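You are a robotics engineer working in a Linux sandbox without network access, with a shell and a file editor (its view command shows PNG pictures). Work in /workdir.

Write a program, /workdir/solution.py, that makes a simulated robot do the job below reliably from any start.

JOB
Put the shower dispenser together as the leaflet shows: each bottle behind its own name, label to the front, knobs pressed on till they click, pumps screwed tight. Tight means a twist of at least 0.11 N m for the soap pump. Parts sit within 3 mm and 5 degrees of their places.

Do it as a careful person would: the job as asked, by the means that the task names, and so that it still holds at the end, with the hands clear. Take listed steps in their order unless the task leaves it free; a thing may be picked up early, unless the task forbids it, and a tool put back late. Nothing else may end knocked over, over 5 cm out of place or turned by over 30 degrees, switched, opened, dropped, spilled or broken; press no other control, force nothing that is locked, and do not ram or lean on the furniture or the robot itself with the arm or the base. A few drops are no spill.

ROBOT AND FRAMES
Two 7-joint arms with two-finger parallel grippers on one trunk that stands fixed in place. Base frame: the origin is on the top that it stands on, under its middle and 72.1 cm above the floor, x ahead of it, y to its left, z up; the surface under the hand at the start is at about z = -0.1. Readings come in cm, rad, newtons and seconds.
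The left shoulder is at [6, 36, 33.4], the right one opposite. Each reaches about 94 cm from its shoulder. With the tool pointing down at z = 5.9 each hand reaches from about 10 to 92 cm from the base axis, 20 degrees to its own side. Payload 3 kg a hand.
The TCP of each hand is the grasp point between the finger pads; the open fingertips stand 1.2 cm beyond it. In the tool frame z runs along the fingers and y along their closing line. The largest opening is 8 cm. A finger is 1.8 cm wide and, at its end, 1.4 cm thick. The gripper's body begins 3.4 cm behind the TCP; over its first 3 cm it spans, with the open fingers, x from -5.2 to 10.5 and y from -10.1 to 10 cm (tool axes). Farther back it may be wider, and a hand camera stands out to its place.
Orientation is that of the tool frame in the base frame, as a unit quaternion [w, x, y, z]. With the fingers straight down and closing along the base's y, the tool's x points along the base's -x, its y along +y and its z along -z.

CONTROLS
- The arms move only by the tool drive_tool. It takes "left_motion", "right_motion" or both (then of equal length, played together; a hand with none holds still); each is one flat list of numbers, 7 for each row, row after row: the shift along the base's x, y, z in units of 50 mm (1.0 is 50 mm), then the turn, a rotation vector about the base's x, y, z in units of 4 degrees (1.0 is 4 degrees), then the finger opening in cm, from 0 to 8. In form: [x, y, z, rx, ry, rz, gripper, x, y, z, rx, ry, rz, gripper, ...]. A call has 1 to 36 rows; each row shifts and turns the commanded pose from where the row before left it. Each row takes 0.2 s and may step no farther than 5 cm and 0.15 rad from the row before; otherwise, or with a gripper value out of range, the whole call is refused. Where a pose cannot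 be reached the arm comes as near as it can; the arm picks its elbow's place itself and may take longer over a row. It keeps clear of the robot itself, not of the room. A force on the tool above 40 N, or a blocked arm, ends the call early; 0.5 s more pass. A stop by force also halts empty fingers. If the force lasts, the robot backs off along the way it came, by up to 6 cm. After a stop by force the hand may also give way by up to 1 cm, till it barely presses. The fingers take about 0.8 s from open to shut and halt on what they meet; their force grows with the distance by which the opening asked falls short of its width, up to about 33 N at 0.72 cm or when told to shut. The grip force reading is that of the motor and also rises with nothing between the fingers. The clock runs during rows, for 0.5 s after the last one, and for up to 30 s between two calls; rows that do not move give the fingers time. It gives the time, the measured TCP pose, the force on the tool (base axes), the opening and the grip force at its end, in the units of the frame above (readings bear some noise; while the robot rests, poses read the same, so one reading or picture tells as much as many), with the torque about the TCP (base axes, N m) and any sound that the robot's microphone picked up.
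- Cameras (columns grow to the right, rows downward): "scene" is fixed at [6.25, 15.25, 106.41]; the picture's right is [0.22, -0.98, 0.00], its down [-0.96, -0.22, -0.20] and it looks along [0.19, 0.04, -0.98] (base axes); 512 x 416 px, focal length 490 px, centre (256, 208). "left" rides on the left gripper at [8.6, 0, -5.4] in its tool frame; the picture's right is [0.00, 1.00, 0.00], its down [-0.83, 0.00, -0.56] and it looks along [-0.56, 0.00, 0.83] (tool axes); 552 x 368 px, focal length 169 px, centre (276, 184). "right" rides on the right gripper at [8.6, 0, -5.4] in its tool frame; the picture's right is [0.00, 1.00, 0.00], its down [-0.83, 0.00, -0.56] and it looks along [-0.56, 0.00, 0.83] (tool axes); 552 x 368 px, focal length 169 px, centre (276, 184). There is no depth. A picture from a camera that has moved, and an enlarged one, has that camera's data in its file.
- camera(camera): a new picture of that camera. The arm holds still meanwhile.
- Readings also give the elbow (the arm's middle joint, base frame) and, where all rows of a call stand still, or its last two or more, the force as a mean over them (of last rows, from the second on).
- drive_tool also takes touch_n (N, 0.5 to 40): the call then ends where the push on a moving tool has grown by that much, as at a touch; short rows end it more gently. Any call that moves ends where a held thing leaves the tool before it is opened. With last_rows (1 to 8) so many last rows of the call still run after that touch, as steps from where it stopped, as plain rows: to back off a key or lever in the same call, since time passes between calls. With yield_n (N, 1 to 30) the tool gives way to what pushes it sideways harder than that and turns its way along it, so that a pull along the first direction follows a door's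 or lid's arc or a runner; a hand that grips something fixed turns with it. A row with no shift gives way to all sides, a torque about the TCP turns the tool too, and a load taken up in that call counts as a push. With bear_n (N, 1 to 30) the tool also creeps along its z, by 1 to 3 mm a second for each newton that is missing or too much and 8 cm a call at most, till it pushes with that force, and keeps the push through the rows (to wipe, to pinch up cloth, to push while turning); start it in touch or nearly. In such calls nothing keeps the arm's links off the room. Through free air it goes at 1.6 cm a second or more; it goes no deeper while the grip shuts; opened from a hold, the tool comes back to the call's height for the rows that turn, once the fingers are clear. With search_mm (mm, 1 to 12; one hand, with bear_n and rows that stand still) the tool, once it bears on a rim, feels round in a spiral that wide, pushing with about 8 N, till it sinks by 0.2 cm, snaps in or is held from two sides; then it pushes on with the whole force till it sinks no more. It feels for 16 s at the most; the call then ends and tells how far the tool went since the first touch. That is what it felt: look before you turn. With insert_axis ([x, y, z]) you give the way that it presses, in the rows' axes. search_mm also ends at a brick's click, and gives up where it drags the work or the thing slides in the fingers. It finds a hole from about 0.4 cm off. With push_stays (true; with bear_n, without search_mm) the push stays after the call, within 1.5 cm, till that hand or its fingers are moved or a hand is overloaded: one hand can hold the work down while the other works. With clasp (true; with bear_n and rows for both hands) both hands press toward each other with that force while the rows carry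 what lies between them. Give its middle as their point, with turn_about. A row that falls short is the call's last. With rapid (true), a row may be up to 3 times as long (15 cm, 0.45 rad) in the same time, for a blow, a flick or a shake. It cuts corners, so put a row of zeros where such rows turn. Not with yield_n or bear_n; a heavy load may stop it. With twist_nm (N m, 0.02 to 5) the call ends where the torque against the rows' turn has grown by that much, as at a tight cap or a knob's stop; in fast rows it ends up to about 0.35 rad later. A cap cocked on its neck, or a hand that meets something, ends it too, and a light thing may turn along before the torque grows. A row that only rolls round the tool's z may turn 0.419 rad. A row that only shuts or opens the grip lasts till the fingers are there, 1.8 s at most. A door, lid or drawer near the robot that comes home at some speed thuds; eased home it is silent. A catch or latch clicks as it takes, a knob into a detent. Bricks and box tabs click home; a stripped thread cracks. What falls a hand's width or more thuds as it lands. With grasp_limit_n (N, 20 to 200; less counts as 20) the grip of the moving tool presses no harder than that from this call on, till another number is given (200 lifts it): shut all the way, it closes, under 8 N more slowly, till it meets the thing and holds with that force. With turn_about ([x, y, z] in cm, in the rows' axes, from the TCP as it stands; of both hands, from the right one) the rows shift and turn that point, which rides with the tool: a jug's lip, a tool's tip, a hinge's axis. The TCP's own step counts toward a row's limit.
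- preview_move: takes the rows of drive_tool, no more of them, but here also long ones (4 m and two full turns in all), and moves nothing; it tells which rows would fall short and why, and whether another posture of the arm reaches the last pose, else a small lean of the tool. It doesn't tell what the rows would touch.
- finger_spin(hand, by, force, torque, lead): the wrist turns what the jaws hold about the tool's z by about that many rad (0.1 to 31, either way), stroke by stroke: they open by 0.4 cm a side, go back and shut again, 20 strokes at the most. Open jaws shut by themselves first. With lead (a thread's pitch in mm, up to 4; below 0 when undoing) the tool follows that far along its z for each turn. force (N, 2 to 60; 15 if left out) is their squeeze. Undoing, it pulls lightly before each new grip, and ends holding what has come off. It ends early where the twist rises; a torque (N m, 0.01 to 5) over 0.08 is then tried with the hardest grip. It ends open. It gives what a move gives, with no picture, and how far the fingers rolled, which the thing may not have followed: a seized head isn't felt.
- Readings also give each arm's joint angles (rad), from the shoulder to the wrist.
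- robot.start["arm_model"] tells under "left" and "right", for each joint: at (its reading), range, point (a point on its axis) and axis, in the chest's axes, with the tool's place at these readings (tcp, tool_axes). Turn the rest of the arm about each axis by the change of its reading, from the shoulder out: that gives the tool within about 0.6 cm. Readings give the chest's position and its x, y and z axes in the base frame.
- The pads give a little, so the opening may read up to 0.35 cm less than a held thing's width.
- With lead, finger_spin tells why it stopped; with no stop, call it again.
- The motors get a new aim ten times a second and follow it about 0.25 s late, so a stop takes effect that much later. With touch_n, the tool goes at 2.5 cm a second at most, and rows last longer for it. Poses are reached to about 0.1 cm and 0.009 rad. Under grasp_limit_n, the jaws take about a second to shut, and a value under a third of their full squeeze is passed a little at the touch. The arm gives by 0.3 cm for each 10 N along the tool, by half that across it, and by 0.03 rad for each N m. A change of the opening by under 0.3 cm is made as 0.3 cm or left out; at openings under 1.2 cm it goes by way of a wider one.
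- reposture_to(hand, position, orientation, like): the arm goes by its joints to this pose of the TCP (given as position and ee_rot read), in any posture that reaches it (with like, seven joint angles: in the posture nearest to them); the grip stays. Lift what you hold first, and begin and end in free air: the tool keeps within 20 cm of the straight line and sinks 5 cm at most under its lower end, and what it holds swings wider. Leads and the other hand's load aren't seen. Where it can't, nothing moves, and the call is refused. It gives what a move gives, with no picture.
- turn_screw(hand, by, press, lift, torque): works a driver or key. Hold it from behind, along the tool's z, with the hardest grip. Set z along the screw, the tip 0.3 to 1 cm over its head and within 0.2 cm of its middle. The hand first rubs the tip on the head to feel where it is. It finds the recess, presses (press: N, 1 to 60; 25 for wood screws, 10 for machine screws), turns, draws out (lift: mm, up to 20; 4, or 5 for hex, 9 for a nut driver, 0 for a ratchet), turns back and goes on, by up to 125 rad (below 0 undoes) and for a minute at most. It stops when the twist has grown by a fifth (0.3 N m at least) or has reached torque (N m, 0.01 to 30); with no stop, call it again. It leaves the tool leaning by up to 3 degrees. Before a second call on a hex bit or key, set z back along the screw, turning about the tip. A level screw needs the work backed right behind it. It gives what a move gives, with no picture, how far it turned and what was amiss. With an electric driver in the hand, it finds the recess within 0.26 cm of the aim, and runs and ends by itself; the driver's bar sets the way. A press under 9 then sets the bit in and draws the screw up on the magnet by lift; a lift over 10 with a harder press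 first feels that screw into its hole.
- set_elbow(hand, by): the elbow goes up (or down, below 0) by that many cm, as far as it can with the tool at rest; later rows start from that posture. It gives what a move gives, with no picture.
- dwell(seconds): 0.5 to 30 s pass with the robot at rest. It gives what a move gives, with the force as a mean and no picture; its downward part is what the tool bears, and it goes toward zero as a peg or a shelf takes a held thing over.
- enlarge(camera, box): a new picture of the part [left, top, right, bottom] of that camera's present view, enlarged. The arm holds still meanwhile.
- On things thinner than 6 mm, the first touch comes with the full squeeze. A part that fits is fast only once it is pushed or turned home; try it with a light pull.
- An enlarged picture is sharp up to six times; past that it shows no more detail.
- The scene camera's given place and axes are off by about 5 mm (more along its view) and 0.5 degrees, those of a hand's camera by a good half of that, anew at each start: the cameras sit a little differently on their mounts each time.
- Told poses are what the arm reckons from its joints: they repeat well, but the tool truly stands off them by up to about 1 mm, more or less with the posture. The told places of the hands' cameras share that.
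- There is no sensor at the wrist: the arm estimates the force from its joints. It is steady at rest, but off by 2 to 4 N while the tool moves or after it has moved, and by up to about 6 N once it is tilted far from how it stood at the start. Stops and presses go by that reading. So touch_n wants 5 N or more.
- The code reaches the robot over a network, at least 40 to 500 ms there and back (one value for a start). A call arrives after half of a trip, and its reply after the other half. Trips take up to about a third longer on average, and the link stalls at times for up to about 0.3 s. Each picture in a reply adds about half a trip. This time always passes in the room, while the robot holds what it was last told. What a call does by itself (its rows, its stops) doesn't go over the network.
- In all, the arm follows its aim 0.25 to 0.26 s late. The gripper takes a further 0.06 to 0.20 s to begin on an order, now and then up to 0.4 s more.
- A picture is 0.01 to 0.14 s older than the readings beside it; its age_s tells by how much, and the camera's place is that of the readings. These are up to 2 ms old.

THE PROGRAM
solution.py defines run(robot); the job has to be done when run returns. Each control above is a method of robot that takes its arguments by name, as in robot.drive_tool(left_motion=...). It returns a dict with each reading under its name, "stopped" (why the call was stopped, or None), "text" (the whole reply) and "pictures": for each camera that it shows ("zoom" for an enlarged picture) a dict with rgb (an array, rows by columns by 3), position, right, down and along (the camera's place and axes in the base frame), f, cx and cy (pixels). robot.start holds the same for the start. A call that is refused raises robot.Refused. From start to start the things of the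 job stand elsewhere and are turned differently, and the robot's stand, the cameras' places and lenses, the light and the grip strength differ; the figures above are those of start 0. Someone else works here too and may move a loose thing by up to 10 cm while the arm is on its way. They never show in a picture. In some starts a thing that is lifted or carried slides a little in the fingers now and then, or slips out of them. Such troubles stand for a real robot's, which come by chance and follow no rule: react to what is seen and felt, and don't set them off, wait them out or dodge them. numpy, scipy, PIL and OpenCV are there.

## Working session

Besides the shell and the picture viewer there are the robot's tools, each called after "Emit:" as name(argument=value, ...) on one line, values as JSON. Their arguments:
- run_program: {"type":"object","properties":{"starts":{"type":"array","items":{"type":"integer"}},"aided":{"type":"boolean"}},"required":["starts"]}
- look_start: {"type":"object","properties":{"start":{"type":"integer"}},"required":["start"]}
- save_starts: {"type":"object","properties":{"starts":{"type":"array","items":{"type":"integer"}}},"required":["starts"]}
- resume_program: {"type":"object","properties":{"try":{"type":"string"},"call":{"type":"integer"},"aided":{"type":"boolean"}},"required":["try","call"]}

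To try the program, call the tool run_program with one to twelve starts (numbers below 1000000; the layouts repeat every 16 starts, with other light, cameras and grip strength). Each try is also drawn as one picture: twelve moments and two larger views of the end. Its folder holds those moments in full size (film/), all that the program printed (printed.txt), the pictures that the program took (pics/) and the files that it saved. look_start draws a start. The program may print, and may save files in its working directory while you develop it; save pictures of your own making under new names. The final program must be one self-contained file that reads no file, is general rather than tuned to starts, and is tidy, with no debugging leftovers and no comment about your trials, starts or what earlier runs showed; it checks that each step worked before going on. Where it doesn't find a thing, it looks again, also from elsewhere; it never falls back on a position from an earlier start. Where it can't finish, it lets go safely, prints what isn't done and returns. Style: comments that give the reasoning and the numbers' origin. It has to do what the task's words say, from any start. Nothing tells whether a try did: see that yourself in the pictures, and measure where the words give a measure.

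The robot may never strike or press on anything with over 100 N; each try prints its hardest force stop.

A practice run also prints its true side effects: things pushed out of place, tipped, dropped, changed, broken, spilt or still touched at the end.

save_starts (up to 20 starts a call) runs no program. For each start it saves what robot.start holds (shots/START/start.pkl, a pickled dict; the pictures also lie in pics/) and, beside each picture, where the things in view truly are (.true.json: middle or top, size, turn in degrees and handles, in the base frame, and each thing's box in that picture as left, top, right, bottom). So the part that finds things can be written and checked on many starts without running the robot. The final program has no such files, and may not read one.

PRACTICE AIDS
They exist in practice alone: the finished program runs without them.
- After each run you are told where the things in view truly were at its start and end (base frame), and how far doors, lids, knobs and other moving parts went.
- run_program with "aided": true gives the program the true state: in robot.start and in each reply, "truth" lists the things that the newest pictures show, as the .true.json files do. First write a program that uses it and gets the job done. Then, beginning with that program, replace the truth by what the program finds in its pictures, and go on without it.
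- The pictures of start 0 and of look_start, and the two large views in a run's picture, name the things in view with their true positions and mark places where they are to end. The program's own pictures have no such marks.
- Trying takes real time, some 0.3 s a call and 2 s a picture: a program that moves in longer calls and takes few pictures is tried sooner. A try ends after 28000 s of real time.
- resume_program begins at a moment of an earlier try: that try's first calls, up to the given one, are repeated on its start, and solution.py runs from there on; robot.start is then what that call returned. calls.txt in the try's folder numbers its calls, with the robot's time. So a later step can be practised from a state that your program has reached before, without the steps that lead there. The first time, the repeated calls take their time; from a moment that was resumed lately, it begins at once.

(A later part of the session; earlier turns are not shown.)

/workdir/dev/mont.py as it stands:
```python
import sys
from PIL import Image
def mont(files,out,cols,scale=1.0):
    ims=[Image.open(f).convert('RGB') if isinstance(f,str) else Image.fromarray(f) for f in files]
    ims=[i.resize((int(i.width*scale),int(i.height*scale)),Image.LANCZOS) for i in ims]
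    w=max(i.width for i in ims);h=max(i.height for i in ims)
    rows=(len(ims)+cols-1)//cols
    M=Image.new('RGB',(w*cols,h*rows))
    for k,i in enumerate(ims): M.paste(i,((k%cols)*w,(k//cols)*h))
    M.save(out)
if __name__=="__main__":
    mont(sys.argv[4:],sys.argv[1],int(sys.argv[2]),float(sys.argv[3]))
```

```bash
cd /workdir && cat src/60_*.py src/70_*.py src/80_*.py
```

```text
# ---------------------------------------------------------------------------
# Moving
# ---------------------------------------------------------------------------

class Trouble(Exception):
    """A step did not work out. The job then looks again and repeats it."""


def pointing_down(yaw, pitch=0.0):
    """Tool axes with the fingers down. The hand camera looks along the heading yaw; pitch lowers its gaze."""
    return spin(z=yaw) @ spin(y=np.pi + pitch)


def between(one, other, share):
    twist = turn_vector(other[:3, :3] @ one[:3, :3].T)
    return frame(one[:3, 3] + share * (other[:3, 3] - one[:3, 3]), turn(share * twist) @ one[:3, :3])


def load_balls(shape, grip):
    """Balls over a held part's surface, in the tool frame."""
    points = np.unique(np.round(shape.points / 1.5), axis=0, return_index=True)[1]
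    return np.c_[apply(grip, shape.points[points]), np.full(len(points), 0.3)]


class Body:
    """The robot, with its latest readings. It knows the room and keeps the arms clear of it."""

    WALL_GAP = 2.5          # the walls are known to about 1.5 cm
    TRAVEL_GAP = 2.5        # between a travelling hand, or its load, and other things
    ARM_GAP = 4.0           # between the two arms

    def __init__(self, robot, room):
        self.robot, self.room = robot, room
        self.readings = dict(robot.start)
        self.arms = {hand: Arm(robot.start, hand) for hand in HANDS}
        self.asked = {hand: 8.0 for hand in HANDS}      # the opening that each hand was last told
        self.load = {hand: None for hand in HANDS}      # (thing, its pose in the tool frame)
        self.fixed = [(STAND, np.eye(4)), (BOOM, BOOM_POSE)] \
            + [(FOOT, shift(*arm.shoulder[:2])) for arm in self.arms.values()]
        self.fixed_blocks = Blocks(self.fixed)
        self.random = np.random.default_rng(0)
        self.still = True

    def call(self, control, **arguments):
        try:
            reply = getattr(self.robot, control)(**arguments)
        except self.robot.Refused as refusal:
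            raise Trouble(f"{control} was refused: {refusal}") from None
        self.readings.update(reply)
        self.still = control == "dwell"
        return reply

    def settle(self):
        """The arm creeps on by about half a millimetre after a move."""
        if not self.still:
            self.call("dwell", seconds=0.5)

    def joints(self, hand):
        return np.array(self.readings[f"{hand}_joint angles"], float)

    def opening(self, hand):
        return self.readings[f"{hand}_gripper_width"]

    def force(self, hand):
        return np.array(self.readings[f"{hand}_ft_force"], float)

    def tool(self, hand):
        axes = Rotation.from_quat(np.roll(self.readings[f"{hand}_ee_rot"], -1)).as_matrix()
        return frame(self.readings[f"{hand}_position"], axes)

    def balls(self, hand, joints=None):
        """Arm and hand together, for each posture."""
        joints = self.joints(hand) if joints is None else joints
        arm = self.arms[hand]
        parts = arm.balls(joints), carried(arm.tool_pose(joints), HAND_HULL)
        return np.hstack([part[0] for part in parts]), np.hstack([part[1] for part in parts])

    # -- clearance ----------------------------------------------------------

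    def tool_gap(self, poses, balls, blocks):
        """Gap between balls that ride on the tool and the table or the things on it."""
        centres, radii = carried(poses, balls)
        floor = (centres[..., 2] - radii).min(1) - self.room.level - self.room.unseen
        return np.minimum(np.minimum(floor, blocks.gap(centres, radii)), self.fixed_blocks.gap(centres, radii))

    def arm_slack(self, hand, joints, blocks):
        """How much more room than needed the arm has from walls, things and the robot's own parts."""
        arm = self.arms[hand]
        centres, radii = self.balls(hand, joints)
        links = np.r_[arm.ball_links, np.full(len(HAND_HULL), 7)]

        def of(first, last):
            chosen = (links >= first) & (links <= last)
            return centres[:, chosen], radii[chosen]

        outer = of(2, 6)
        body = carried(arm.tool_pose(joints), HAND_BALLS)
        return np.min([self.room.wall_gap(*of(2, 7)) - self.WALL_GAP,
                       (outer[0][..., 2] - outer[1]).min(1) - self.room.unseen - 2,
                       blocks.gap(*outer) - 2, self.fixed_blocks.gap(*outer) - 1.5,
                       self.fixed_blocks.gap(*body) - 1.2,
                       ball_gap(of(0, 1), of(5, 6)) - 1, ball_gap(of(0, 3), body) - 1.5], 0)

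    def travel_balls(self, hand):
        balls = [HAND_BALLS, finger_balls(self.opening(hand))]
        if self.load[hand]:
            balls.append(load_balls(self.load[hand][0].shape, self.load[hand][1]))
        return np.vstack(balls)

    def surroundings(self, *but):
        return self.room.blocks([*but, *(load[0] for load in self.load.values() if load)])

    # -- choosing postures ----------------------------------------------------

    def follow(self, hand, lines, blocks, thorough=False):
        """For each line of tool poses the best postures along it: (costs, joints). No way costs infinity."""
        arm, lines = self.arms[hand], np.array(lines)
        costs, chosen = np.full(len(lines), np.inf), np.zeros(lines.shape[:2] + (7,))
        if not len(lines):
            return costs, chosen
        seeds = [np.vstack([self.joints(hand), arm.seeds(line[0], 18 * thorough, self.random)]) for line in lines]
        owner = np.repeat(np.arange(len(lines)), len(seeds[0]))
        path, cost = np.vstack(seeds)[:, None], np.zeros(len(owner))
        for k in range(lines.shape[1]):
            joints, good = arm.solve(lines[owner, k], path[:, -1])
            if k:
                good &= np.abs(joints - path[:, -1])[:, :6].max(1) < 0.7
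            if not good.any():
                return costs, chosen
            slack = np.full(len(good), -1.0)
            slack[good] = self.arm_slack(hand, joints[good], blocks)
            cost = np.maximum(cost, arm.awkwardness(joints) + 0.25 * np.maximum(3 - slack, 0) ** 2)
            good = slack > 0
            path, cost, owner = np.hstack([path, joints[:, None]])[good], cost[good], owner[good]
            if not good.any():
                return costs, chosen
        cost += 0.1 * np.abs(path[:, -1] - self.joints(hand)).max(1)
        for k in np.argsort(-cost):
            costs[owner[k]], chosen[owner[k]] = cost[k], path[k, 1:]
        return costs, chosen

    def route(self, hand, goal, past_other=True):
        """Postures from here to the goal, such that even joint moves between them are clear; else None."""
        arm, start = self.arms[hand], self.joints(hand)
        blocks, balls = self.surroundings(), self.travel_balls(hand)
        other = self.balls(HANDS[hand == "left"])
        ends = arm.tool_pose([start, goal])
        # An open bottle should not lean more on its way than it does at either end.
        upright = self.load[hand][1][:3, 2] if self.load[hand] else None

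        def slacks(joints):
            poses = arm.tool_pose(joints)
            rows = [self.arm_slack(hand, joints, blocks), self.tool_gap(poses, balls, blocks) - self.TRAVEL_GAP]
            if past_other:
                rows += [ball_gap(self.balls(hand, joints), other) - self.ARM_GAP,
                         ball_gap(carried(poses, balls[len(HAND_BALLS):]), other) - self.ARM_GAP]
            if upright is not None:
                rows.append((20 - np.degrees(np.arccos(np.clip(poses[:, 2, :3] @ upright, -1, 1)))) / 10)
            return np.array(rows)

        least = np.minimum(slacks(np.array([start, goal])).min(1, keepdims=True) - 0.4, 0)

        def clear(one, other):
            steps = np.linspace(one, other, 3 + int(np.abs(other - one).max() / 0.04))
            tips = arm.tool_pose(steps)[:, :3, 3]
            # reposture_to itself allows the tool 20 cm off the straight line and 5 cm under its ends.
            straight = np.linalg.norm(tips - np.linspace(tips[0], tips[-1], len(tips)), axis=1).max() < 15
            return straight and tips[:, 2].min() > min(tips[[0, -1], 2]) - 3 and np.all(slacks(steps) >= least)

        if clear(start, goal):
            return [goal]
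        nodes, known = np.array([start, goal]), {(0, 1): False}
        for spread in (4, 12, 20, 30):
            shares = np.r_[0, 0, 1, 1, self.random.uniform(0, 1, 40)]
            poses = [shift(*self.random.normal(0, spread, 2) * (0 < share < 1), self.random.uniform(2, 10 + spread))
                     @ between(*ends, share) for share in shares]
            seeds = start + shares[:, None] * (goal - start)
            for pose, seeded in zip(poses, arm.tool_pose(seeds)):
                # Turn about the vertical the way the joints do, which need not be the short way.
                gap = seeded[:2, :3] @ pose[:2, :3].T
                pose[:3, :3] = turn(UP * np.arctan2(gap[1, 0] - gap[0, 1], np.trace(gap))) @ pose[:3, :3]
            seeds = np.clip(seeds + self.random.normal(0, spread / 50, seeds.shape), arm.low + 0.1, arm.high - 0.1)
            joints = np.vstack([arm.solve(np.array(poses), seeds, spare=0.1)[0], seeds[:2 * (spread - 4)]])
            nodes = np.vstack([nodes, joints[np.all(slacks(joints) > 0.3, 0)]])
            lengths = 1 + np.linalg.norm(nodes[:, None] - nodes, axis=2) + 0.2 * arm.awkwardness(nodes)
            for _ in range(150):
                for (i, j), good in known.items():
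                    if not good:
                        lengths[i, j] = lengths[j, i] = np.inf
                before = dijkstra(lengths, indices=1, return_predecessors=True)[1]
                if before[0] < 0:
                    break
                order = [0]
                while order[-1] != 1:
                    order.append(before[order[-1]])
                legs = [tuple(sorted(leg)) for leg in zip(order, order[1:])]
                for leg in legs:
                    if leg not in known:
                        known[leg] = clear(*nodes[list(leg)])
                if all(known[leg] for leg in legs):
                    return list(nodes[order[1:]])
        return None

    # -- moves ----------------------------------------------------------------

    def swing(self, hand, route):
        for joints in route:
            pose = self.arms[hand].tool_pose(joints)[0]
            reply = self.call("reposture_to", hand=hand, position=pose[:3, 3].tolist(), like=joints.tolist(),
                              orientation=np.roll(Rotation.from_matrix(pose[:3, :3]).as_quat(), 1).tolist())
            if reply["stopped"]:
                raise Trouble(reply["stopped"])

    def make_way(self, hand, postures):
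        """Take the other arm away if it is near any of these postures of this one."""
        idle = HANDS[hand == "left"]
        centres, radii = self.balls(hand, np.array(postures))
        swept = centres.reshape(1, -1, 3), np.tile(radii, len(centres))
        if ball_gap(self.balls(idle), swept)[0] > 2 * self.ARM_GAP:
            return
        self.rise(idle)
        foot = shift(*self.arms[idle].shoulder[:2])
        spots = [[foot @ spin(z=bearing) @ shift(out, 0, high) @ pointing_down(0)]
                 for bearing in rad(np.arange(-100, 101, 20)) for out in (32, 42, 52) for high in (34, 48)]
        costs, joints = self.follow(idle, spots, self.surroundings())
        gaps = np.array([ball_gap(self.balls(idle, posture), swept)[0] for posture in joints[:, 0]])
        costs = np.where(gaps > self.ARM_GAP, costs - 0.3 * np.minimum(gaps, 25), np.inf)
        for k in np.argsort(costs)[:6]:
            route = np.isfinite(costs[k]) and self.route(idle, joints[k, 0])
            if route:
                return self.swing(idle, route)
        raise Trouble(f"the {idle} arm cannot make way")

    def travel(self, hand, goal, then=()):
        """Go through free air to a posture. then: postures that will follow, which need room too."""
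        self.rise(hand)
        route = self.route(hand, goal, past_other=False)
        if route:
            legs = zip([self.joints(hand)] + route, route)
            self.make_way(hand, [*then, *(joints for leg in legs for joints in np.linspace(*leg, 10))])
            route = self.route(hand, goal)
        if not route:
            raise Trouble(f"no clear way for the {hand} arm")
        self.swing(hand, route)

    def rise(self, hand):
        """Go straight up until hand and load are clear of everything, as far as the arm can."""
        arm, here, joints = self.arms[hand], self.tool(hand), [self.joints(hand)]
        poses = np.array([shift(z=up) @ here for up in range(25)])
        gaps = self.tool_gap(poses, self.travel_balls(hand), self.surroundings())
        if gaps[0] >= self.TRAVEL_GAP - 0.5:
            return
        top = 0
        for up in range(1, int(np.argmax(gaps >= min(self.TRAVEL_GAP, gaps.max() - 0.1))) + 1):
            joints, good = arm.solve(poses[up], joints, spare=0.01)
            if not good[0]:
                break
            top = up
        if top:
            self.glide(hand, poses[top])

    def step(self, hand, move=(0, 0, 0), twist=(0, 0, 0), speed=12.0, rate=0.6, wait=0, **options):
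        """Shift (cm) and turn (rad) the tool evenly, at speed cm/s or rate rad/s; then wait some rows."""
        count = int(np.ceil(max(np.linalg.norm(move) / speed, np.linalg.norm(twist) / rate, 0.1) / 0.2))
        count = min(count, 36 - wait)
        row = [*np.divide(move, 5 * count), *np.degrees(twist) / (4 * count), self.asked[hand]]
        rows = row * count + [0, 0, 0, 0, 0, 0, self.asked[hand]] * wait
        return self.call("drive_tool", **{f"{hand}_motion": [float(v) for v in rows]}, **options)

    def step_to(self, hand, goal, **options):
        here = self.tool(hand)
        return self.step(hand, goal[:3, 3] - here[:3, 3], turn_vector(goal[:3, :3] @ here[:3, :3].T), **options)

    def glide(self, hand, goal, **options):
        """A straight move that should meet nothing."""
        reply = self.step_to(hand, goal, **options)
        if reply["stopped"]:
            raise Trouble(reply["stopped"])
        if apart(self.tool(hand), goal) > 1.0:
            raise Trouble(f"the {hand} hand fell short of its goal")

    def glide_exactly(self, hand, goal):
        """One move ends up to a millimetre off; small further ones bring that under 0.3 mm."""
        for _ in range(3):
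            self.glide(hand, goal, wait=2)
            if apart(self.tool(hand), goal) < 0.04 and angle_between(self.tool(hand), goal) < 0.004:
                break

    def set_opening(self, hand, width, **options):
        self.asked[hand] = float(np.clip(width, 0, 8))
        return self.step(hand, **options)


# ---------------------------------------------------------------------------
# Looking
# ---------------------------------------------------------------------------

MOUNT_SPREAD = [0.4] * 3 + [0.006] * 3      # how far a hand camera sits off its given place (cm, rad)
POSTURE_SPREAD = [0.03] * 3 + [0.0007] * 3  # how far the told pose errs from one posture to the next


class Eyes:
    """Takes pictures, calibrates the hand cameras, and finds and measures things."""

    def __init__(self, body):
        self.body, self.room, self.robot = body, body.room, body.robot
        self.mount_error = {camera: np.zeros(6) for camera in (*HANDS, "scene")}

    def view(self, picture, camera):
        body = self.body
        view = View(picture, camera, self.mount_error[camera], body.opening(camera) if camera in HANDS else None)
        view.colours = Colours(view.rgb)
        # A hand camera sees its own hand from so near that balls are no use for that.
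        balls = [body.arms[hand].balls(body.joints(hand)) if hand == camera else body.balls(hand) for hand in HANDS]
        view.robot = robot_pixels(view, body.fixed, (np.vstack([centres[0] for centres, _ in balls]),
                                                     np.hstack([radii for _, radii in balls])))
        return view

    def wide(self, camera):
        self.body.settle()
        return self.view(self.robot.camera(camera=camera)["pictures"][camera], camera)

    def close(self, hand, points, spare=1.0):
        """An enlarged picture from the hand's camera that takes in these points, and spare cm round them."""
        self.body.settle()
        start = self.robot.start["pictures"][hand]
        size = np.array(start["rgb"].shape[1::-1])
        seen = apply(inverse(self.body.tool(hand) @ MOUNT @ nudge(self.mount_error[hand])), points)
        depth = np.maximum(seen[:, 2:], 2)
        low, high = (np.clip(end((seen[:, :2] + side * spare) / depth * start["f"], 0) + size / 2, 0, size)
                     for end, side in ((np.min, -1), (np.max, 1)))
        extent = np.ceil(size * np.clip(np.max((high - low) / size), 1 / 6, 1))     # sharp up to six times
        corner = np.clip(np.round((low + high - extent) / 2), 0, size - extent)
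        reply = self.robot.enlarge(camera=hand, box=[int(v) for v in (*corner, *(corner + extent))])
        return self.view(reply["pictures"]["zoom"], hand)

    def stand_over(self, hand, spot, heights, yaws, pitches=(0.0, 0.3), behind=(0.0, 0.35), not_like=None):
        """Bring the hand's camera over a spot, or a share of its height behind it. False if it can't."""
        poses = []
        for height, yaw, pitch, back in itertools.product(heights, yaws, pitches, behind):
            eye = shift(*spot[:2], self.room.level + height) @ spin(z=yaw) @ shift(x=-back * height)
            poses.append(frame(eye[:3, 3]) @ pointing_down(yaw, pitch) @ frame(-MOUNT[:3, 3]))
        body = self.body
        poses, blocks = np.array(poses), body.surroundings()
        poses = poses[body.tool_gap(poses, body.travel_balls(hand), blocks) > body.TRAVEL_GAP]
        costs, joints = body.follow(hand, poses[:, None], blocks)
        for k in np.argsort(costs)[:3]:
            if np.isfinite(costs[k]):
                try:
                    body.travel(hand, joints[k, 0])
                    return True
                except Trouble as trouble:
                    print(f"looking: {trouble}")
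        return False

    # -- calibration ------------------------------------------------------------

    def find_fingers(self, hand, views):
        """A first calibration: shift the camera until the fingers' edges lie on those that all views share."""
        view = views[0]
        slopes = [np.dstack([cv2.Sobel(v.smooth(0.8), -1, *order) for order in ((1, 0), (0, 1))]) for v in views]
        shared = np.mean([np.tanh(2 * np.linalg.norm(slope, axis=2)) for slope in slopes], 0)
        dark = np.mean([v.colours["dark"] for v in views], 0)
        edges, pads = [], []
        for shape, pose in view.fingers():
            to_camera = inverse(view.told) @ pose
            edges.append(apply(to_camera, shape.points[shape.edges_from(inverse(to_camera)[:3, 3])[::3]]))
            pad = shape.solids[0]
            pads.append(apply(to_camera, pad.mean(0) + 0.7 * (pad - pad.mean(0))))
        trials = np.array(list(itertools.product(np.arange(-1.2, 1.21, 0.1), repeat=3)))
        score = sum(sample(image, view.pixels(np.vstack(points) - trials[:, None])).mean(1)
                    for image, points in ((shared, edges), (0.5 * dark, pads)))
        self.mount_error[hand][:3] = trials[score.argmax()]

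    def finger_views(self, hand):
        pad = apply(shift(y=self.body.opening(hand) / 2), FINGER.solids[0])
        return [self.close(hand, apply(self.body.tool(hand), pad * (1, side, 1)), 1.2) for side in (1, -1)]

    def calibrate(self, finger_views, thing, views):
        """Fit both cameras' mounts, and the table's height, to the fingers and to one thing seen from all round."""
        def camera(view, x, posture=0):
            first = 6 * HANDS.index(view.camera)
            return inverse(view.told @ nudge(x[first:first + 6] + posture))

        sightings = [Sighting(view, shape, lambda x, v=view, p=pose: camera(v, x) @ p, weight=0.3)
                     for view in finger_views for shape, pose in view.fingers()]
        sightings += [Sighting(view, thing.shape, screens=self.room.placed([thing]),
                               locate=lambda x, v=view, k=18 + 6 * k: camera(v, x, x[k:k + 6]) @ thing.pose @ nudge(x[12:18]))
                      for k, view in enumerate(views)]
        spread = 2 * MOUNT_SPREAD + [2, 2, 1, 0.001, 0.001, 0.2] + len(views) * POSTURE_SPREAD
        x = np.zeros(len(spread))
        x[:12] = np.hstack([self.mount_error[hand] for hand in HANDS])
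        x = fit(sightings[:-len(views)], spread[:12] + [0] * (len(x) - 12), (0.25, 0.1), x)
        x = fit(sightings[-len(views):], [0] * 12 + spread[12:18] + [0] * (len(x) - 18), (1.6, 0.8, 0.4), x)
        x = fit(sightings, spread, (0.2, 0, 0), x)
        for k, hand in enumerate(HANDS):
            self.mount_error[hand][:] = x[6 * k:6 * k + 6]
        support = [sighting.support(x) for sighting in sightings[-len(views):]]
        thing.pose = thing.pose @ nudge(x[12:18])
        return float(np.median(support))

    # -- finding and measuring ----------------------------------------------------

    def judge(self, thing, pose, views, hidden):
        """Mean likeness over the views that show that place; one glimpse of it counts for little."""
        scores, shares = np.array([likeness(view, thing, pose, mask) for view, mask in zip(views, hidden)]).T
        return float(scores @ shares ** 2 / (np.sum(shares ** 2) + 0.15))

    def hidden(self, view, thing):
        return view.robot | covered(view, self.room.placed([thing, *thing.bearers]))

    def search(self, thing, views, rests=None):
        """The best (score, pose) for the thing in these pictures, leaving out what known things explain."""
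        hidden = [self.hidden(view, thing) for view in views]
        if thing.colour == "dark":
            plates = [(PLATE, pose) for shape, pose in self.body.fixed if shape is FOOT]
            hidden = [mask | covered(view, plates) for view, mask in zip(views, hidden)]
        top = [(Shape([box(2 - TABLE_DEEP, -1.5, 1.5 - self.room.width / 2, self.room.width / 2 - 1.5, -1, 0)], 99),
                self.room.table)]
        hidden = [mask | ~covered(view, top) for view, mask in zip(views, hidden)]
        headings = heading(self.room.table) + rad(np.arange(-130, -49, 4)) if thing.shape is LEAFLET else None
        found = []
        for rest in rests or thing.rests[:1]:
            for view, mask in zip(views, hidden):
                for _, pose in search_view(view, thing, rest, self.room.level, mask, headings)[:4]:
                    found.append((self.judge(thing, pose, views, hidden), pose))
        best = (0.0, None)
        for _, pose in sorted(found, key=lambda entry: -entry[0])[:4]:
            pose, support = self.measure(thing, pose, views, reaches=(1.5, 0.7, 0))
            score = self.judge(thing, pose, views, hidden) * (0.6 + 0.5 * support)
            best = max(best, (score, pose), key=lambda entry: entry[0])
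        return best

    def measure(self, thing, pose, views, spread=(2, 2, 0.02, 0, 0, 0.3), reaches=(0.8, 0.3, 0), axes=None):
        """Refine a pose on the pictures' edges: (pose, share of edges found). spread is in the frame axes."""
        axes = frame(pose[:3, 3]) if axes is None else axes
        local = inverse(axes) @ pose
        screens = self.room.placed([thing])
        sightings = [Sighting(view, thing.shape, lambda x, v=view: inverse(v.pose) @ axes @ nudge(x) @ local,
                              screens, 0.05 if view.camera == "scene" else 1.0) for view in views]
        x = fit(sightings, spread, reaches)
        support = [sighting.support(x) for sighting in sightings]
        counts = [len(sighting.points) * sighting.weight + 1e-6 for sighting in sightings]
        return axes @ nudge(x) @ local, float(np.average(support, weights=counts))


# ---------------------------------------------------------------------------
# The job
# ---------------------------------------------------------------------------

class Job:
    def __init__(self, robot):
        upright = [np.eye(4)]
        self.leaflet = Thing("leaflet", LEAFLET, "print", upright)
        self.caddy = Thing("caddy", CADDY, "dark", upright)
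        self.rack = Thing("rack", RACK, "wood", upright)
        self.dish = Thing("drip dish", DISH, "pale", upright, np.pi)
        self.bottles = [Thing(f"{colour} bottle", BOTTLE, colour, upright, np.pi / 2) for colour in BOTTLE_COLOURS]
        self.bar = Thing("locking bar", BAR, "pale", [shift(z=BAR_REST), np.eye(4)], np.pi)
        self.knobs = [Thing("knob", KNOB, "pale", upright, 0) for _ in range(2)]
        self.pumps = [Thing("pump", PUMP, "dark", [shift(z=RACK_HIGH)]) for _ in range(3)]
        self.parts = [*self.bottles, self.bar, self.dish, *self.pumps, *self.knobs]
        self.room = Room([self.leaflet, self.caddy, self.rack, *self.parts])
        self.body = Body(robot, self.room)
        self.eyes = Eyes(self.body)
        self.robot = robot

    def overview(self):
        """Pictures straight down from over the table's working area, and one from the scene camera."""
        room, eyes, views = self.room, self.eyes, []
        for hand, across in (("left", 30), ("right", -4), ("right", -32), ("left", 10)):
            spot = apply(room.table, (-46, across, 0))
            if eyes.stand_over(hand, spot, (44, 50), heading(room.table) + rad([-50, -25, 0, 25, 50]), (0.3, 0.5), (0, 0.15)):
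                views.append(eyes.wide(hand))
        return views

    def survey(self):
        room, eyes, body = self.room, self.eyes, self.body
        first = [eyes.view(picture, camera) for camera, picture in self.robot.start["pictures"].items()]
        room.table, room.width = find_table(first)
        for hand in HANDS:
            body.rise(hand)
        views = self.overview()
        for hand in HANDS:
            eyes.find_fingers(hand, [view for view in first + views if view.camera == hand])
        room.table, room.width = find_table([view for view in first + views if view.camera != "scene"])
        views += [view for view in first if view.camera == "scene"]
        self.views = views
        self.find_all(views)

    def find_all(self, views):
        for thing in (self.leaflet, self.caddy, *self.parts):
            score, pose = self.eyes.search(thing, views)
            thing.pose = pose if score > 0.3 else None
            thing.score = score
        self.room.unseen = 0.0

    def calibrate(self):
        eyes, fingers, views = self.eyes, [], []
        for hand in HANDS:
            front = heading(self.caddy.pose) + np.pi / 2
            for heights, yaws in (((26, 30), (-75, -55, -35)), ((30, 36), (35, 55, 75))):
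                if eyes.stand_over(hand, self.caddy.middle, heights, front + rad(yaws), (-0.2, 0, 0.25), (0.1, 0.4, 0.7)):
                    views.append(eyes.close(hand, self.caddy.corners(), 1.5))
                fingers += eyes.finger_views(hand)
        self.cal = fingers, views
        print(eyes.calibrate(fingers, self.caddy, views))
```

```bash
cd /workdir && cat dev/hook.py dev/lib.py dev/tab.py && tail -40 solution.py && cat runs/009_start2/printed.txt | tail -40; cat runs/009_start2/calls.txt | cut -c1-150 | tail -50
```

```text
# ---- development hooks (never in the final file)
import pickle, time, sys
np.set_printoptions(precision=2,suppress=True,linewidth=200)
def dump(name,obj):
    import copyreg
    pickle.dump(obj,open(name,'wb'))
def raw(v): return dict(rgb=v.rgb,f=v.f,cx=v.centre[0]+.5,cy=v.centre[1]+.5,position=v.told[:3,3],right=v.told[:3,0],down=v.told[:3,1],along=v.told[:3,2],camera=v.camera,opening=v.opening,robot=np.packbits(v.robot),cal=v.mount_error.copy())
def P(T): return 'None' if T is None else f"[{T[0,3]:.2f} {T[1,3]:.2f} {T[2,3]:.2f} yaw {np.degrees(heading(T)):.1f} tilt {np.degrees(tilt(T)):.1f}]"
import sys,glob,pickle,json,os,time
sys.path.insert(0,'/workdir/dev')
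for _f in sorted(glob.glob('/workdir/src/*.py')): exec(compile(open(_f).read(),_f,'exec'))
from mont import mont
np.set_printoptions(precision=3,suppress=True,linewidth=180)
def draw(ss,x,scale=1):
    ims={}
    for s in ss:
        im=ims.setdefault(id(s.view),cv2.resize(s.view.rgb,None,fx=scale,fy=scale));s.search(x,0)
        if len(s.points)==0: continue
        su=s.pull(s.moved(x),1.2)[1]
        for p,q in zip(s.start,su): cv2.circle(im,tuple((((p+.5)*scale-.5)*8).astype(int)),6,(0,255,0) if q>.4 else (0,80,255),-1,cv2.LINE_AA,3)
    return list(ims.values())
def overlay(v,placed,scale=1):
    return draw([Sighting(v,sh,lambda x,T=T:inverse(v.pose)@T) for sh,T in placed],None,scale)[0]
def shot(s):
    st=pickle.load(open(f'/workdir/shots/{s}/start.pkl','rb'));T={}
    for d in os.listdir('/workdir/shots'):
      if int(d)%16==s%16:
        for c in ('scene','left','right'):
            for t in json.load(open(f'/workdir/shots/{d}/pics/000_{c}.true.json'))['things']: T[(t['name'],tuple(t['centre']))]=t
    return st,list(T.values())
import json,pickle,numpy as np
for s in map(int,__import__("sys").argv[1:]):
    st=pickle.load(open(f'shots/{s}/start.pkl','rb'))
    T={}
    for c in ('scene','left','right'):
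        for t in json.load(open(f'shots/{s}/pics/000_{c}.true.json'))['things']:
            T[(t['name'],tuple(t['centre']))]=t
    p=st['pictures']['scene']
    print('==',s,'L',st['left_position'],st['left_ee_rot'],'R',st['right_position'],'cam',p['position'],round(p['f']),st['pictures']['left']['f'],st['pictures']['right']['f'], p['rgb'].shape, st['pictures']['left']['rgb'].shape)
    print('   ','; '.join(f"{k[0].split()[0][:5]}{k[0].split()[-1][:2]} {k[1][0]},{k[1][1]} {t['yaw']:.0f}" for k,t in sorted(T.items())))
            eyes.find_fingers(hand, [view for view in first + views if view.camera == hand])
        room.table, room.width = find_table([view for view in first + views if view.camera != "scene"])
        views += [view for view in first if view.camera == "scene"]
        self.views = views
        self.find_all(views)

    def find_all(self, views):
        for thing in (self.leaflet, self.caddy, *self.parts):
            score, pose = self.eyes.search(thing, views)
            thing.pose = pose if score > 0.3 else None
            thing.score = score
        self.room.unseen = 0.0

    def calibrate(self):
        eyes, fingers, views = self.eyes, [], []
        for hand in HANDS:
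            front = heading(self.caddy.pose) + np.pi / 2
            for heights, yaws in (((26, 30), (-75, -55, -35)), ((30, 36), (35, 55, 75))):
                if eyes.stand_over(hand, self.caddy.middle, heights, front + rad(yaws), (-0.2, 0, 0.25), (0.1, 0.4, 0.7)):
                    views.append(eyes.close(hand, self.caddy.corners(), 1.5))
                fingers += eyes.finger_views(hand)
        self.cal = fingers, views
        print(eyes.calibrate(fingers, self.caddy, views))


# ---- development hooks (never in the final file)
import pickle, time, sys
np.set_printoptions(precision=2,suppress=True,linewidth=200)
def dump(name,obj):
    import copyreg
    pickle.dump(obj,open(name,'wb'))
def raw(v): return dict(rgb=v.rgb,f=v.f,cx=v.centre[0]+.5,cy=v.centre[1]+.5,position=v.told[:3,3],right=v.told[:3,0],down=v.told[:3,1],along=v.told[:3,2],camera=v.camera,opening=v.opening,robot=np.packbits(v.robot),cal=v.mount_error.copy())
def P(T): return 'None' if T is None else f"[{T[0,3]:.2f} {T[1,3]:.2f} {T[2,3]:.2f} yaw {np.degrees(heading(T)):.1f} tilt {np.degrees(tilt(T)):.1f}]"
def run(robot):
    j=Job(robot);t=time.process_time();j.survey();print('cpu',time.process_time()-t,P(j.room.table),j.room.width)
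    for t in j.room.things: print(t.name,P(t.pose),round(getattr(t,'score',0),2))
    print(j.eyes.mount_error)
    dump('survey.pkl',[raw(v) for v in j.views])
    j.calibrate();np.set_printoptions(precision=4);print(j.eyes.mount_error,P(j.caddy.pose))
    dump('cal.pkl',[[raw(v) for v in vs] for vs in j.cal])
cpu 13.805375656999999 [78.59 -15.87 0.00 yaw 6.0 tilt 0.0] 149
leaflet [56.90 -25.08 -0.01 yaw -85.4 tilt 0.0] 0.37
caddy [40.55 -19.72 -0.01 yaw -81.6 tilt 0.0] 0.78
rack None 0
teal bottle [23.56 5.87 -0.01 yaw 19.8 tilt 0.0] 0.52
pink bottle [26.19 17.03 0.00 yaw 23.1 tilt 0.0] 0.74
orange bottle [15.90 -12.74 -0.02 yaw 74.2 tilt 0.0] 0.63
locking bar [39.61 8.26 0.91 yaw 96.1 tilt 0.0] 0.62
drip dish [29.46 -40.32 0.00 yaw 105.3 tilt 0.0] 0.71
pump [47.35 -55.12 9.39 yaw -86.0 tilt 0.0] 0.51
pump [46.59 -48.24 9.39 yaw -87.4 tilt 0.0] 0.52
pump [45.81 -41.34 9.40 yaw -91.2 tilt 0.0] 0.48
knob [38.27 -38.20 -0.00 yaw 3.3 tilt 0.0] 0.67
knob [39.14 -51.59 0.00 yaw -0.3 tilt 0.0] 0.64
{'left': array([ 0.2,  0.2, -0.3,  0. ,  0. ,  0. ]), 'right': array([-0.1,  0.1,  0.6,  0. ,  0. ,  0. ]), 'scene': array([0., 0., 0., 0., 0., 0.])}
0.7815683324830003
{'left': array([ 0.2734,  0.2173, -0.301 ,  0.0026, -0.0043, -0.002 ]), 'right': array([ 0.0057,  0.0893,  0.6657,  0.0012, -0.0062,  0.0015]), 'scene': array([0., 0., 0., 0., 0., 0.])} [40.71 -19.88 -0.15 yaw -81.5 tilt 0.0]
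1 1.3 s drive_tool
2 3.2 s reposture_to
3 4.5 s dwell
4 4.8 s camera
5 6.5 s reposture_to
6 7.7 s dwell
7 7.9 s camera
8 10.2 s reposture_to
9 11.4 s dwell
10 11.6 s camera
11 13.3 s reposture_to
12 14.5 s dwell
13 14.7 s camera
14 29.3 s reposture_to
15 30.6 s dwell
16 30.8 s enlarge
17 31.2 s enlarge
18 31.5 s enlarge
19 34.6 s reposture_to
20 35.9 s dwell
21 36.0 s enlarge
22 36.4 s enlarge
23 36.7 s enlarge
24 40.1 s reposture_to
25 42.7 s reposture_to
26 43.9 s dwell
27 44.2 s enlarge
28 44.6 s enlarge
29 44.9 s enlarge
30 47.4 s reposture_to
31 48.6 s dwell
32 48.8 s enlarge
33 49.1 s enlarge
34 49.5 s enlarge
```

View /workdir/start0/pics/000_scene.png

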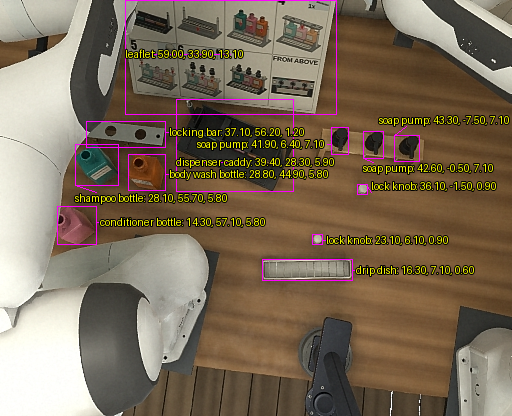

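```bash
cd /workdir && ls runs/009_start2 runs/009_start2/pics runs/005_start2/pics runs/002_start0/pics | grep -v json | head -120; cat dev/mont.py; cat shots/2/pics/000_scene.true.json | head -c 3000
```

```text
runs/002_start0/pics:
000_left.png
000_right.png
000_scene.png
001_zoom.png
002_zoom.png
003_zoom.png
004_zoom.png
005_zoom.png
006_zoom.png
007_zoom.png
008_zoom.png
009_zoom.png
010_zoom.png
011_zoom.png

runs/005_start2/pics:
000_left.png
000_right.png
000_scene.png
005_left.png
006_zoom.png
007_zoom.png
010_left.png
011_zoom.png
012_zoom.png
016_left.png
017_zoom.png
018_zoom.png
022_left.png
023_zoom.png
024_zoom.png
029_left.png
030_zoom.png
031_zoom.png
035_left.png
036_zoom.png
037_zoom.png
041_left.png
042_zoom.png
043_zoom.png
047_left.png
048_zoom.png
049_zoom.png
053_left.png
054_zoom.png
055_zoom.png
061_right.png
062_zoom.png
063_zoom.png
067_right.png
068_zoom.png
069_zoom.png
073_right.png
074_zoom.png
075_zoom.png
079_right.png
080_zoom.png
081_zoom.png
085_right.png
086_zoom.png
087_zoom.png
092_right.png
093_zoom.png
094_zoom.png
095_zoom.png
099_right.png
100_zoom.png
101_zoom.png
105_right.png
106_zoom.png
107_zoom.png
111_right.png
112_zoom.png
113_zoom.png
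117_right.png
118_zoom.png
119_zoom.png
126_left.png
127_zoom.png
131_left.png
132_zoom.png
135_left.png
136_zoom.png
140_left.png
143_left.png

runs/009_start2:
cal.pkl
calls.txt
film
film.png
pics
printed.txt
solution.py
survey.pkl

runs/009_start2/pics:
000_left.png
000_right.png
000_scene.png
004_left.png
008_right.png
011_right.png
015_left.png
019_zoom.png
020_zoom.png
021_zoom.png
025_zoom.png
026_zoom.png
027_zoom.png
032_zoom.png
033_zoom.png
034_zoom.png
038_zoom.png
039_zoom.png
040_zoom.png
import sys
from PIL import Image
def mont(files,out,cols,scale=1.0):
    ims=[Image.open(f).convert('RGB') if isinstance(f,str) else Image.fromarray(f) for f in files]
    ims=[i.resize((int(i.width*scale),int(i.height*scale)),Image.LANCZOS) for i in ims]
    w=max(i.width for i in ims);h=max(i.height for i in ims)
    rows=(len(ims)+cols-1)//cols
    M=Image.new('RGB',(w*cols,h*rows))
    for k,i in enumerate(ims): M.paste(i,((k%cols)*w,(k//cols)*h))
    M.save(out)
if __name__=="__main__":
    mont(sys.argv[4:],sys.argv[1],int(sys.argv[2]),float(sys.argv[3]))
{"time_s": 0.0, "things": [{"name": "dispenser caddy", "centre": [40.7, -19.9, 5.7], "size": [24.0, 11.1, 12.0], "yaw": -82.0, "tilt": 0, "foot_top_z": [-0.3, 11.7], "box": [225, 134, 335, 208]}, {"name": "drip dish", "centre": [29.3, -40.5, 0.4], "size": [18.8, 4.0, 1.5], "yaw": -75.0, "tilt": 0, "foot_top_z": [-0.3, 1.2], "box": [333, 195, 416, 237]}, {"name": "shampoo bottle", "centre": [23.4, 5.8, 5.6], "size": [5.2, 5.2, 11.9], "yaw": -66.0, "tilt": 0, "foot_top_z": [-0.3, 11.6], "box": [147, 230, 185, 269]}, {"name": "conditioner bottle", "centre": [26.1, 17.1, 5.6], "size": [5.2, 5.2, 11.9], "yaw": -66.0, "tilt": 0, "foot_top_z": [-0.3, 11.6], "box": [93, 221, 134, 261]}, {"name": "body wash bottle", "centre":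 [15.9, -12.8, 5.6], "size": [5.2, 5.2, 11.9], "yaw": -105.0, "tilt": 0, "foot_top_z": [-0.3, 11.6], "box": [242, 262, 271, 297]}, {"name": "locking bar", "centre": [39.6, 8.2, 1.0], "size": [24.0, 4.0, 0.8], "yaw": -84.0, "tilt": 0, "foot_top_z": [0.6, 1.4], "box": [105, 169, 212, 203]}, {"name": "lock knob", "centre": [38.3, -38.4, 0.7], "size": [1.9, 1.9, 2.0], "yaw": -95.0, "tilt": 0, "foot_top_z": [-0.3, 1.7], "box": [355, 174, 365, 185]}, {"name": "lock knob", "centre": [39.3, -51.8, 0.7], "size": [1.9, 1.9, 2.0], "yaw": -117.0, "tilt": 0, "foot_top_z": [-0.3, 1.7], "box": [411, 167, 421, 178]}, {"name": "soap pump", "centre": [44.9, -41.6, 6.9], "size": [3.2, 5.2, 13.3], "yaw": -84.0, "tilt": 0, "foot_top_z": [0.3, 13.6], "box": [367, 117, 388, 150]}, {"name": "soap pump", "centre": [45.7, -48.5, 6.9], "size": [3.2, 5.2, 13.3], "yaw": -84.0, "tilt": 0, "foot_top_z": [0.3, 13.6]}, {"name": "soap pump", "centre": [46.4, -55.5, 6.9], "size": [3.2, 5.2, 13.3], "yaw": -84.0, "tilt": 0, "foot_top_z": [0.3, 13.6]}, {"name": "leaflet", "centre": [59.2, -25.0, 12.9], "size": [42.0, 19.3, 26.5], "yaw": -84.0, "tilt": 0, "foot_top_z": [-0.3, 26.2], "box": [200, 0, 401, 153]}]}
```

```bash
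cd /workdir && python dev/tab.py 0 1 2 3 4 5 6 7 8 9 10 11 12 13 14 15; cat dev/base.py
```

```text
== 0 L [41.6, 51.63, 37.5] [-0.001, 0.0, 1.0, 0.0] R [56.62, 3.22, 35.75] cam [  6.25  15.25 106.41] 490 169.0 169.0 (416, 512, 3) (368, 552, 3)
    bodybo 28.8,44.9 -89; condibo 14.3,57.1 -129; dispeca 39.4,28.3 -102; dripdi 16.3,7.1 -77; leaflle 59.0,33.9 -85; lockkn 23.1,6.1 -102; lockkn 36.1,-1.5 -98; lockiba 37.1,56.2 -84; shampbo 28.1,55.7 -43; soappu 41.9,6.4 -84; soappu 42.6,-0.5 -84; soappu 43.3,-7.5 -84
== 1 L [41.17, 47.02, 37.93] [0.0, 0.0, 1.0, 0.0] R [55.34, 8.61, 36.12] cam [  8.29   2.45 102.44] 554 169.0 169.0 (416, 512, 3) (368, 552, 3)
    bodybo 29.6,42.9 -104; condibo 27.5,64.0 -132; dispeca 37.7,24.5 -68; dripdi 22.1,9.9 -81; leaflle 59.4,28.4 -89; lockkn 29.6,5.3 -114; lockkn 34.8,7.3 -99; lockiba 38.9,53.1 -91; shampbo 20.1,53.1 -82; soappu 38.1,-10.9 -91; soappu 38.2,-3.9 -91; soappu 38.3,3.1 -91
== 2 L [55.18, -9.54, 29.77] [0.0, 0.0, 1.0, 0.0] R [34.73, -44.53, 31.34] cam [ -2.   -11.24 102.36] 479 169.0 169.0 (416, 512, 3) (368, 552, 3)
    bodybo 15.9,-12.8 -105; condibo 26.1,17.1 -66; dispeca 40.7,-19.9 -82; dripdi 29.3,-40.5 -75; leaflle 59.2,-25.0 -84; lockkn 38.3,-38.4 -95; lockkn 39.3,-51.8 -117; lockiba 39.6,8.2 -84; shampbo 23.4,5.8 -66; soappu 44.9,-41.6 -84; soappu 45.7,-48.5 -84; soappu 46.4,-55.5 -84
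== 3 L [57.32, -0.21, 37.44] [-0.001, -0.001, 1.0, 0.0] R [39.82, -44.03, 28.08] cam [-13.29  26.32  86.38] 567 169.0 169.0 (416, 512, 3) (368, 552, 3)
    bodybo 29.0,-2.5 -113; condibo 30.5,14.1 -106; dispeca 39.1,-25.3 -94; dripdi 23.6,-50.3 -57; leaflle 63.2,-15.7 -80; lockkn 33.4,-46.6 -102; lockkn 34.2,-55.7 -62; lockiba 41.3,6.2 -87; shampbo 16.3,-5.7 -70; soappu 42.8,-44.5 -89; soappu 42.9,-51.5 -89; soappu 43.1,-58.4 -89
== 4 L [48.45, -2.17, 37.36] [0.0, 0.0, 1.0, 0.0] R [40.8, -47.83, 28.77] cam [  9.53  10.46 104.21] 433 169.0 169.0 (416, 512, 3) (368, 552, 3)
    bodybo 22.7,-3.3 -79; condibo 19.7,11.1 -118; dispeca 39.7,-20.9 -63; dripdi 21.3,-45.5 -73; leaflle 63.5,-32.3 -95; lockkn 23.1,-30.2 -125; lockkn 29.9,-47.1 -107; lockiba 44.3,10.0 -96; shampbo 31.1,10.2 -77; soappu 38.2,-54.5 -95; soappu 38.8,-47.5 -95; soappu 39.5,-40.5 -95
== 5 L [65.27, -0.92, 31.51] [0.0, -0.002, 1.0, 0.0] R [43.64, -53.17, 33.18] cam [ -1.09  -0.47 103.54] 370 169.0 169.0 (416, 512, 3) (368, 552, 3)
    bodybo 15.5,-12.6 -84; condibo 20.9,10.4 -86; dispeca 29.7,-21.5 -74; dripdi 20.1,-53.7 -96; leaflle 52.8,-14.6 -92; lockkn 31.0,-39.0 -97; lockiba 37.3,5.4 -93; shampbo 14.5,-3.4 -66; soappu 34.0,-58.5 -93; soappu 34.3,-51.5 -93; soappu 34.7,-44.5 -93
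== 6 L [55.63, -6.58, 29.77] [0.0, -0.001, 1.0, 0.0] R [40.42, -41.93, 38.12] cam [  4.19  -4.34 107.29] 412 169.0 169.0 (416, 512, 3) (368, 552, 3)
    bodybo 19.5,1.8 -119; condibo 31.4,14.9 -136; dispeca 36.9,-14.2 -105; dripdi 24.1,-42.4 -68; leaflle 60.9,-15.6 -81; lockkn 33.2,-40.7 -122; lockkn 34.0,-33.8 -70; lockiba 39.6,14.7 -90; shampbo 17.1,12.4 -72; soappu 39.9,-42.3 -90; soappu 39.9,-35.3 -90; soappu 40.0,-49.3 -90
== 7 L [55.66, -6.14, 28.8] [0.001, -0.001, 1.0, 0.0] R [6.83, -77.94, 30.36] cam [-24.61  36.48  72.11] 432 169.0 169.0 (416, 512, 3) (368, 552, 3)
    bodybo 13.9,-10.7 -60; condibo 14.1,15.3 -76; dispeca 33.5,-24.8 -98; dripdi 17.9,-46.3 -94; leaflle 58.3,-19.9 -97; lockkn 24.5,-52.4 -115; lockkn 28.1,-43.2 -92; lockiba 36.3,6.3 -92; shampbo 18.1,6.4 -72; soappu 34.2,-57.7 -92; soappu 34.4,-50.7 -92; soappu 34.6,-43.7 -92
== 8 L [47.63, -9.11, 37.01] [0.0, 0.0, 1.0, 0.0] R [40.29, -43.2, 38.29] cam [ -7.77  -1.19 104.48] 572 169.0 169.0 (416, 512, 3) (368, 552, 3)
    bodybo 20.8,-5.3 -48; condibo 28.1,12.0 -112; dispeca 40.2,-17.0 -62; dripdi 25.0,-39.6 -99; leaflle 61.7,-17.3 -86; lockkn 32.4,-46.9 -60; lockkn 33.9,-34.9 -89; lockiba 37.4,12.0 -86; shampbo 14.1,10.0 -45; soappu 40.9,-37.9 -86; soappu 41.4,-44.9 -86; soappu 41.8,-51.9 -86
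== 9 L [55.56, -7.32, 27.82] [0.001, -0.001, 1.0, 0.0] R [37.14, -46.73, 34.88] cam [ -5.39 -22.23 105.08] 515 169.0 169.0 (416, 512, 3) (368, 552, 3)
    bodybo 5.6,-10.1 -34; condibo -3.8,19.7 -77; dispeca 26.9,-14.1 -53; dripdi 33.3,-41.6 -73; leaflle 44.0,5.2 -50; lockkn 42.9,-26.8 -42; lockkn 43.8,-34.7 -44; lockiba 12.8,15.5 -42; shampbo 6.1,9.6 -8; soappu 46.3,-21.3 -47; soappu 51.0,-26.5 -47; soappu 55.8,-31.6 -47
== 10 L [61.15, -3.6, 32.01] [-0.001, 0.001, 1.0, 0.0] R [38.87, -42.12, 33.15] cam [-9.79 -1.58 88.95] 239 169.0 169.0 (416, 512, 3) (368, 552, 3)
    bodybo 22.4,-10.3 -109; condibo 34.0,10.6 -116; dispeca 39.2,-21.3 -67; dripdi 17.7,-44.0 -101; leaflle 61.9,-19.2 -96; lockkn 28.5,-45.1 -115; lockkn 32.0,-37.0 -69; lockiba 42.4,10.1 -95; shampbo 19.3,9.8 -54; soappu 35.9,-54.3 -96; soappu 36.6,-47.3 -96; soappu 37.3,-40.4 -96
== 11 L [62.12, -1.05, 28.46] [0.0, 0.0, 1.0, 0.0] R [44.75, -52.78, 31.88] cam [  2.71   6.18 102.22] 527 169.0 169.0 (416, 512, 3) (368, 552, 3)
    bodybo 28.0,1.5 -79; condibo 34.8,9.1 -86; dispeca 35.6,-16.7 -96; dripdi 18.8,-31.8 -110; leaflle 56.0,-23.5 -93; lockkn 26.5,-48.6 -60; lockkn 28.3,-39.8 -87; lockiba 43.1,9.4 -93; shampbo 20.5,-1.0 -90; soappu 40.1,-54.6 -93; soappu 40.4,-47.6 -93; soappu 40.8,-40.6 -93
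== 12 L [55.02, -6.57, 33.07] [0.0, 0.0, 1.0, 0.0] R [36.98, -53.6, 29.63] cam [ 13.39 -10.58 109.55] 465 169.0 169.0 (416, 512, 3) (368, 552, 3)
    bodybo 29.0,9.6 -81; condibo 35.6,21.9 -112; dispeca 38.9,-13.1 -110; dripdi 19.8,-33.3 -58; leaflle 66.3,-13.4 -87; lockkn 23.5,-45.7 -107; lockkn 29.3,-32.0 -92; lockiba 43.1,14.1 -87; shampbo 18.7,4.0 -109; soappu 42.8,-43.4 -90; soappu 42.8,-36.4 -90; soappu 42.9,-50.4 -90
== 13 L [48.47, -1.65, 34.28] [0.001, 0.0, 1.0, 0.001] R [19.3, -75.82, 33.77] cam [  2.81  -8.35 109.97] 482 169.0 169.0 (416, 512, 3) (368, 552, 3)
    bodybo 17.2,-11.4 -60; condibo 15.4,7.2 -127; dispeca 32.2,-19.0 -80; dripdi 21.5,-50.3 -104; leaflle 62.1,-29.9 -81; lockkn 28.6,-39.1 -105; lockkn 32.3,-35.0 -100; lockiba 37.3,8.7 -92; shampbo 27.9,7.9 -99; soappu 40.5,-41.4 -87; soappu 40.9,-48.4 -87; soappu 41.3,-55.4 -87
== 14 L [56.28, -7.96, 27.41] [0.0, -0.001, 1.0, 0.0] R [41.39, -51.13, 33.33] cam [  0.13  -7.13 106.64] 396 169.0 169.0 (416, 512, 3) (368, 552, 3)
    bodybo 13.9,-4.0 -85; condibo 24.3,13.7 -66; dispeca 30.4,-16.5 -78; dripdi 24.1,-45.7 -69; leaflle 60.3,-3.1 -90; lockkn 30.3,-32.2 -77; lockkn 34.7,-49.1 -88; lockiba 37.1,14.1 -80; shampbo 12.2,6.1 -87; soappu 41.5,-36.6 -85; soappu 42.2,-43.6 -85; soappu 42.8,-50.6 -85
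== 15 L [58.02, -3.78, 31.87] [0.0, 0.0, 1.0, 0.0] R [34.83, -38.21, 35.41] cam [-25.44  36.71 118.59] 572 169.0 169.0 (416, 512, 3) (368, 552, 3)
    bodybo 17.6,-14.1 -54; condibo 21.4,11.2 -82; dispeca 42.8,-18.6 -58; dripdi 23.1,-40.3 -88; leaflle 66.3,-21.1 -83; lockkn 35.7,-43.6 -74; lockkn 39.5,-53.0 -96; lockiba 39.0,8.3 -84; shampbo 13.4,-1.0 -42; soappu 44.4,-41.4 -84; soappu 45.2,-48.4 -84; soappu 45.9,-55.3 -84
import numpy as np, pickle, time, os, sys
from scipy.spatial.transform import Rotation as Rot
def q2R(q): return Rot.from_quat([q[1],q[2],q[3],q[0]]).as_matrix()
def R2q(R):
    q=Rot.from_matrix(R).as_quat(); return [float(q[3]),float(q[0]),float(q[1]),float(q[2])]
def Rz(a): return Rot.from_rotvec([0,0,a]).as_matrix()
def Ry(a): return Rot.from_rotvec([0,a,0]).as_matrix()
def Rx(a): return Rot.from_rotvec([a,0,0]).as_matrix()
D0=np.diag([-1.,1,-1])
def down(yaw,pitch=0): return Rz(yaw)@D0@Ry(pitch)
CAM=np.array([8.6,0,-5.4])
rad=np.radians
class B:
    def __init__(s,robot):
        s.r=robot; s.st=dict(robot.start); s.log=[]; s.g={'left':8,'right':8}; s.T={}
        s.upd(robot.start)
    def upd(s,r):
        s.st.update(r); return r
    def pose(s,h): return np.array(s.st[h+'_position']),q2R(s.st[h+'_ee_rot'])
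    def rows(s,h,p,R,g=None,step=4.0,ang=0.13):
        p0,R0=s.pose(h)
        if R is None: R=R0
        if g is not None: s.g[h]=g
        d=np.array(p)-p0; w=Rot.from_matrix(R@R0.T).as_rotvec()
        n=int(max(1,np.ceil(np.linalg.norm(d)/step),np.ceil(np.linalg.norm(w)/ang)))
        return [list(d/n/5)+list(np.degrees(w)/n/4)+[s.g[h]]]*n
    def go(s,h,p,R=None,g=None,step=4.0,ang=0.13,**k):
        rows=s.rows(h,p,R,g,step,ang)
        for i in range(0,len(rows),36):
            r=s.upd(s.r.drive_tool(**{h+'_motion':[float(v) for x in rows[i:i+36] for v in x]},**k))
            if r['stopped']: print('STOP',r['stopped']); break
        e=np.linalg.norm(s.pose(h)[0]-p)
        if e>0.2: print('short',e,r['text'][:300])
        return r
    def grip(s,h,g,**k):
        s.g[h]=g
        return s.upd(s.r.drive_tool(**{h+'_motion':[0,0,0,0,0,0,g]},**k))
    def pic(s,h,tag='',box=None):
        r=s.r.camera(camera=h) if box is None else s.r.enlarge(camera=h,box=[int(b) for b in box])
        p=r['pictures'][h if box is None else 'zoom']
        s.log.append(dict(p,tag=tag,hand=h,box=box,truth=r.get('truth'),st={k:v for k,v in s.st.items() if k not in('pictures','truth','text','arm_model')}))
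        return p
    def zoom(s,h,X,z,tag=''):
        p,R=s.pose(h); c=p+R@CAM
        v=R.T@(np.array(X)-c); x=v[1]; y=v@[-.829,0,-.559]; d=v@[-.559,0,.829]
        u=276+169*x/d; w=184+169*y/d; a=round(276/z/3)*3; b=a*2//3
        u=int(np.clip(u,a,552-a)); w=int(np.clip(w,b,368-b))
        return s.pic(h,tag,[u-a,w-b,u+a,w+b])
    def view(s,h,X,yaw,elev,dist,off=0.0):
        # camera looks at X from azimuth yaw (0: from the robot side), elev above horizontal
        pitch=rad(34.0)+off-(np.pi/2-elev)
        R=down(yaw,pitch)
        c=np.array(X)-dist*(Rz(yaw)@[np.cos(elev),0,-np.sin(elev)])
        return s.go(h,c-R@CAM,R)
    def save(s): pickle.dump(s.log,open('log.pkl','wb'))
def truth(r,name):
    t=r['truth']
    return [x for x in (t if isinstance(t,list) else t['things']) if x['name']==name]
```

```bash
cd /workdir && R=runs/009_start2/pics; python dev/mont.py tmp/m.png 2 1 $R/019_zoom.png $R/025_zoom.png $R/032_zoom.png $R/038_zoom.png; python -c "
from PIL import Image;print(Image.open('tmp/m.png').size)"; R=runs/005_start2/pics; python dev/mont.py tmp/m2.png 4 0.5 $R/0{62,63,68,69,74,75,80,81,86,87,93,94}_zoom.png
```

```text
(1104, 736)
```

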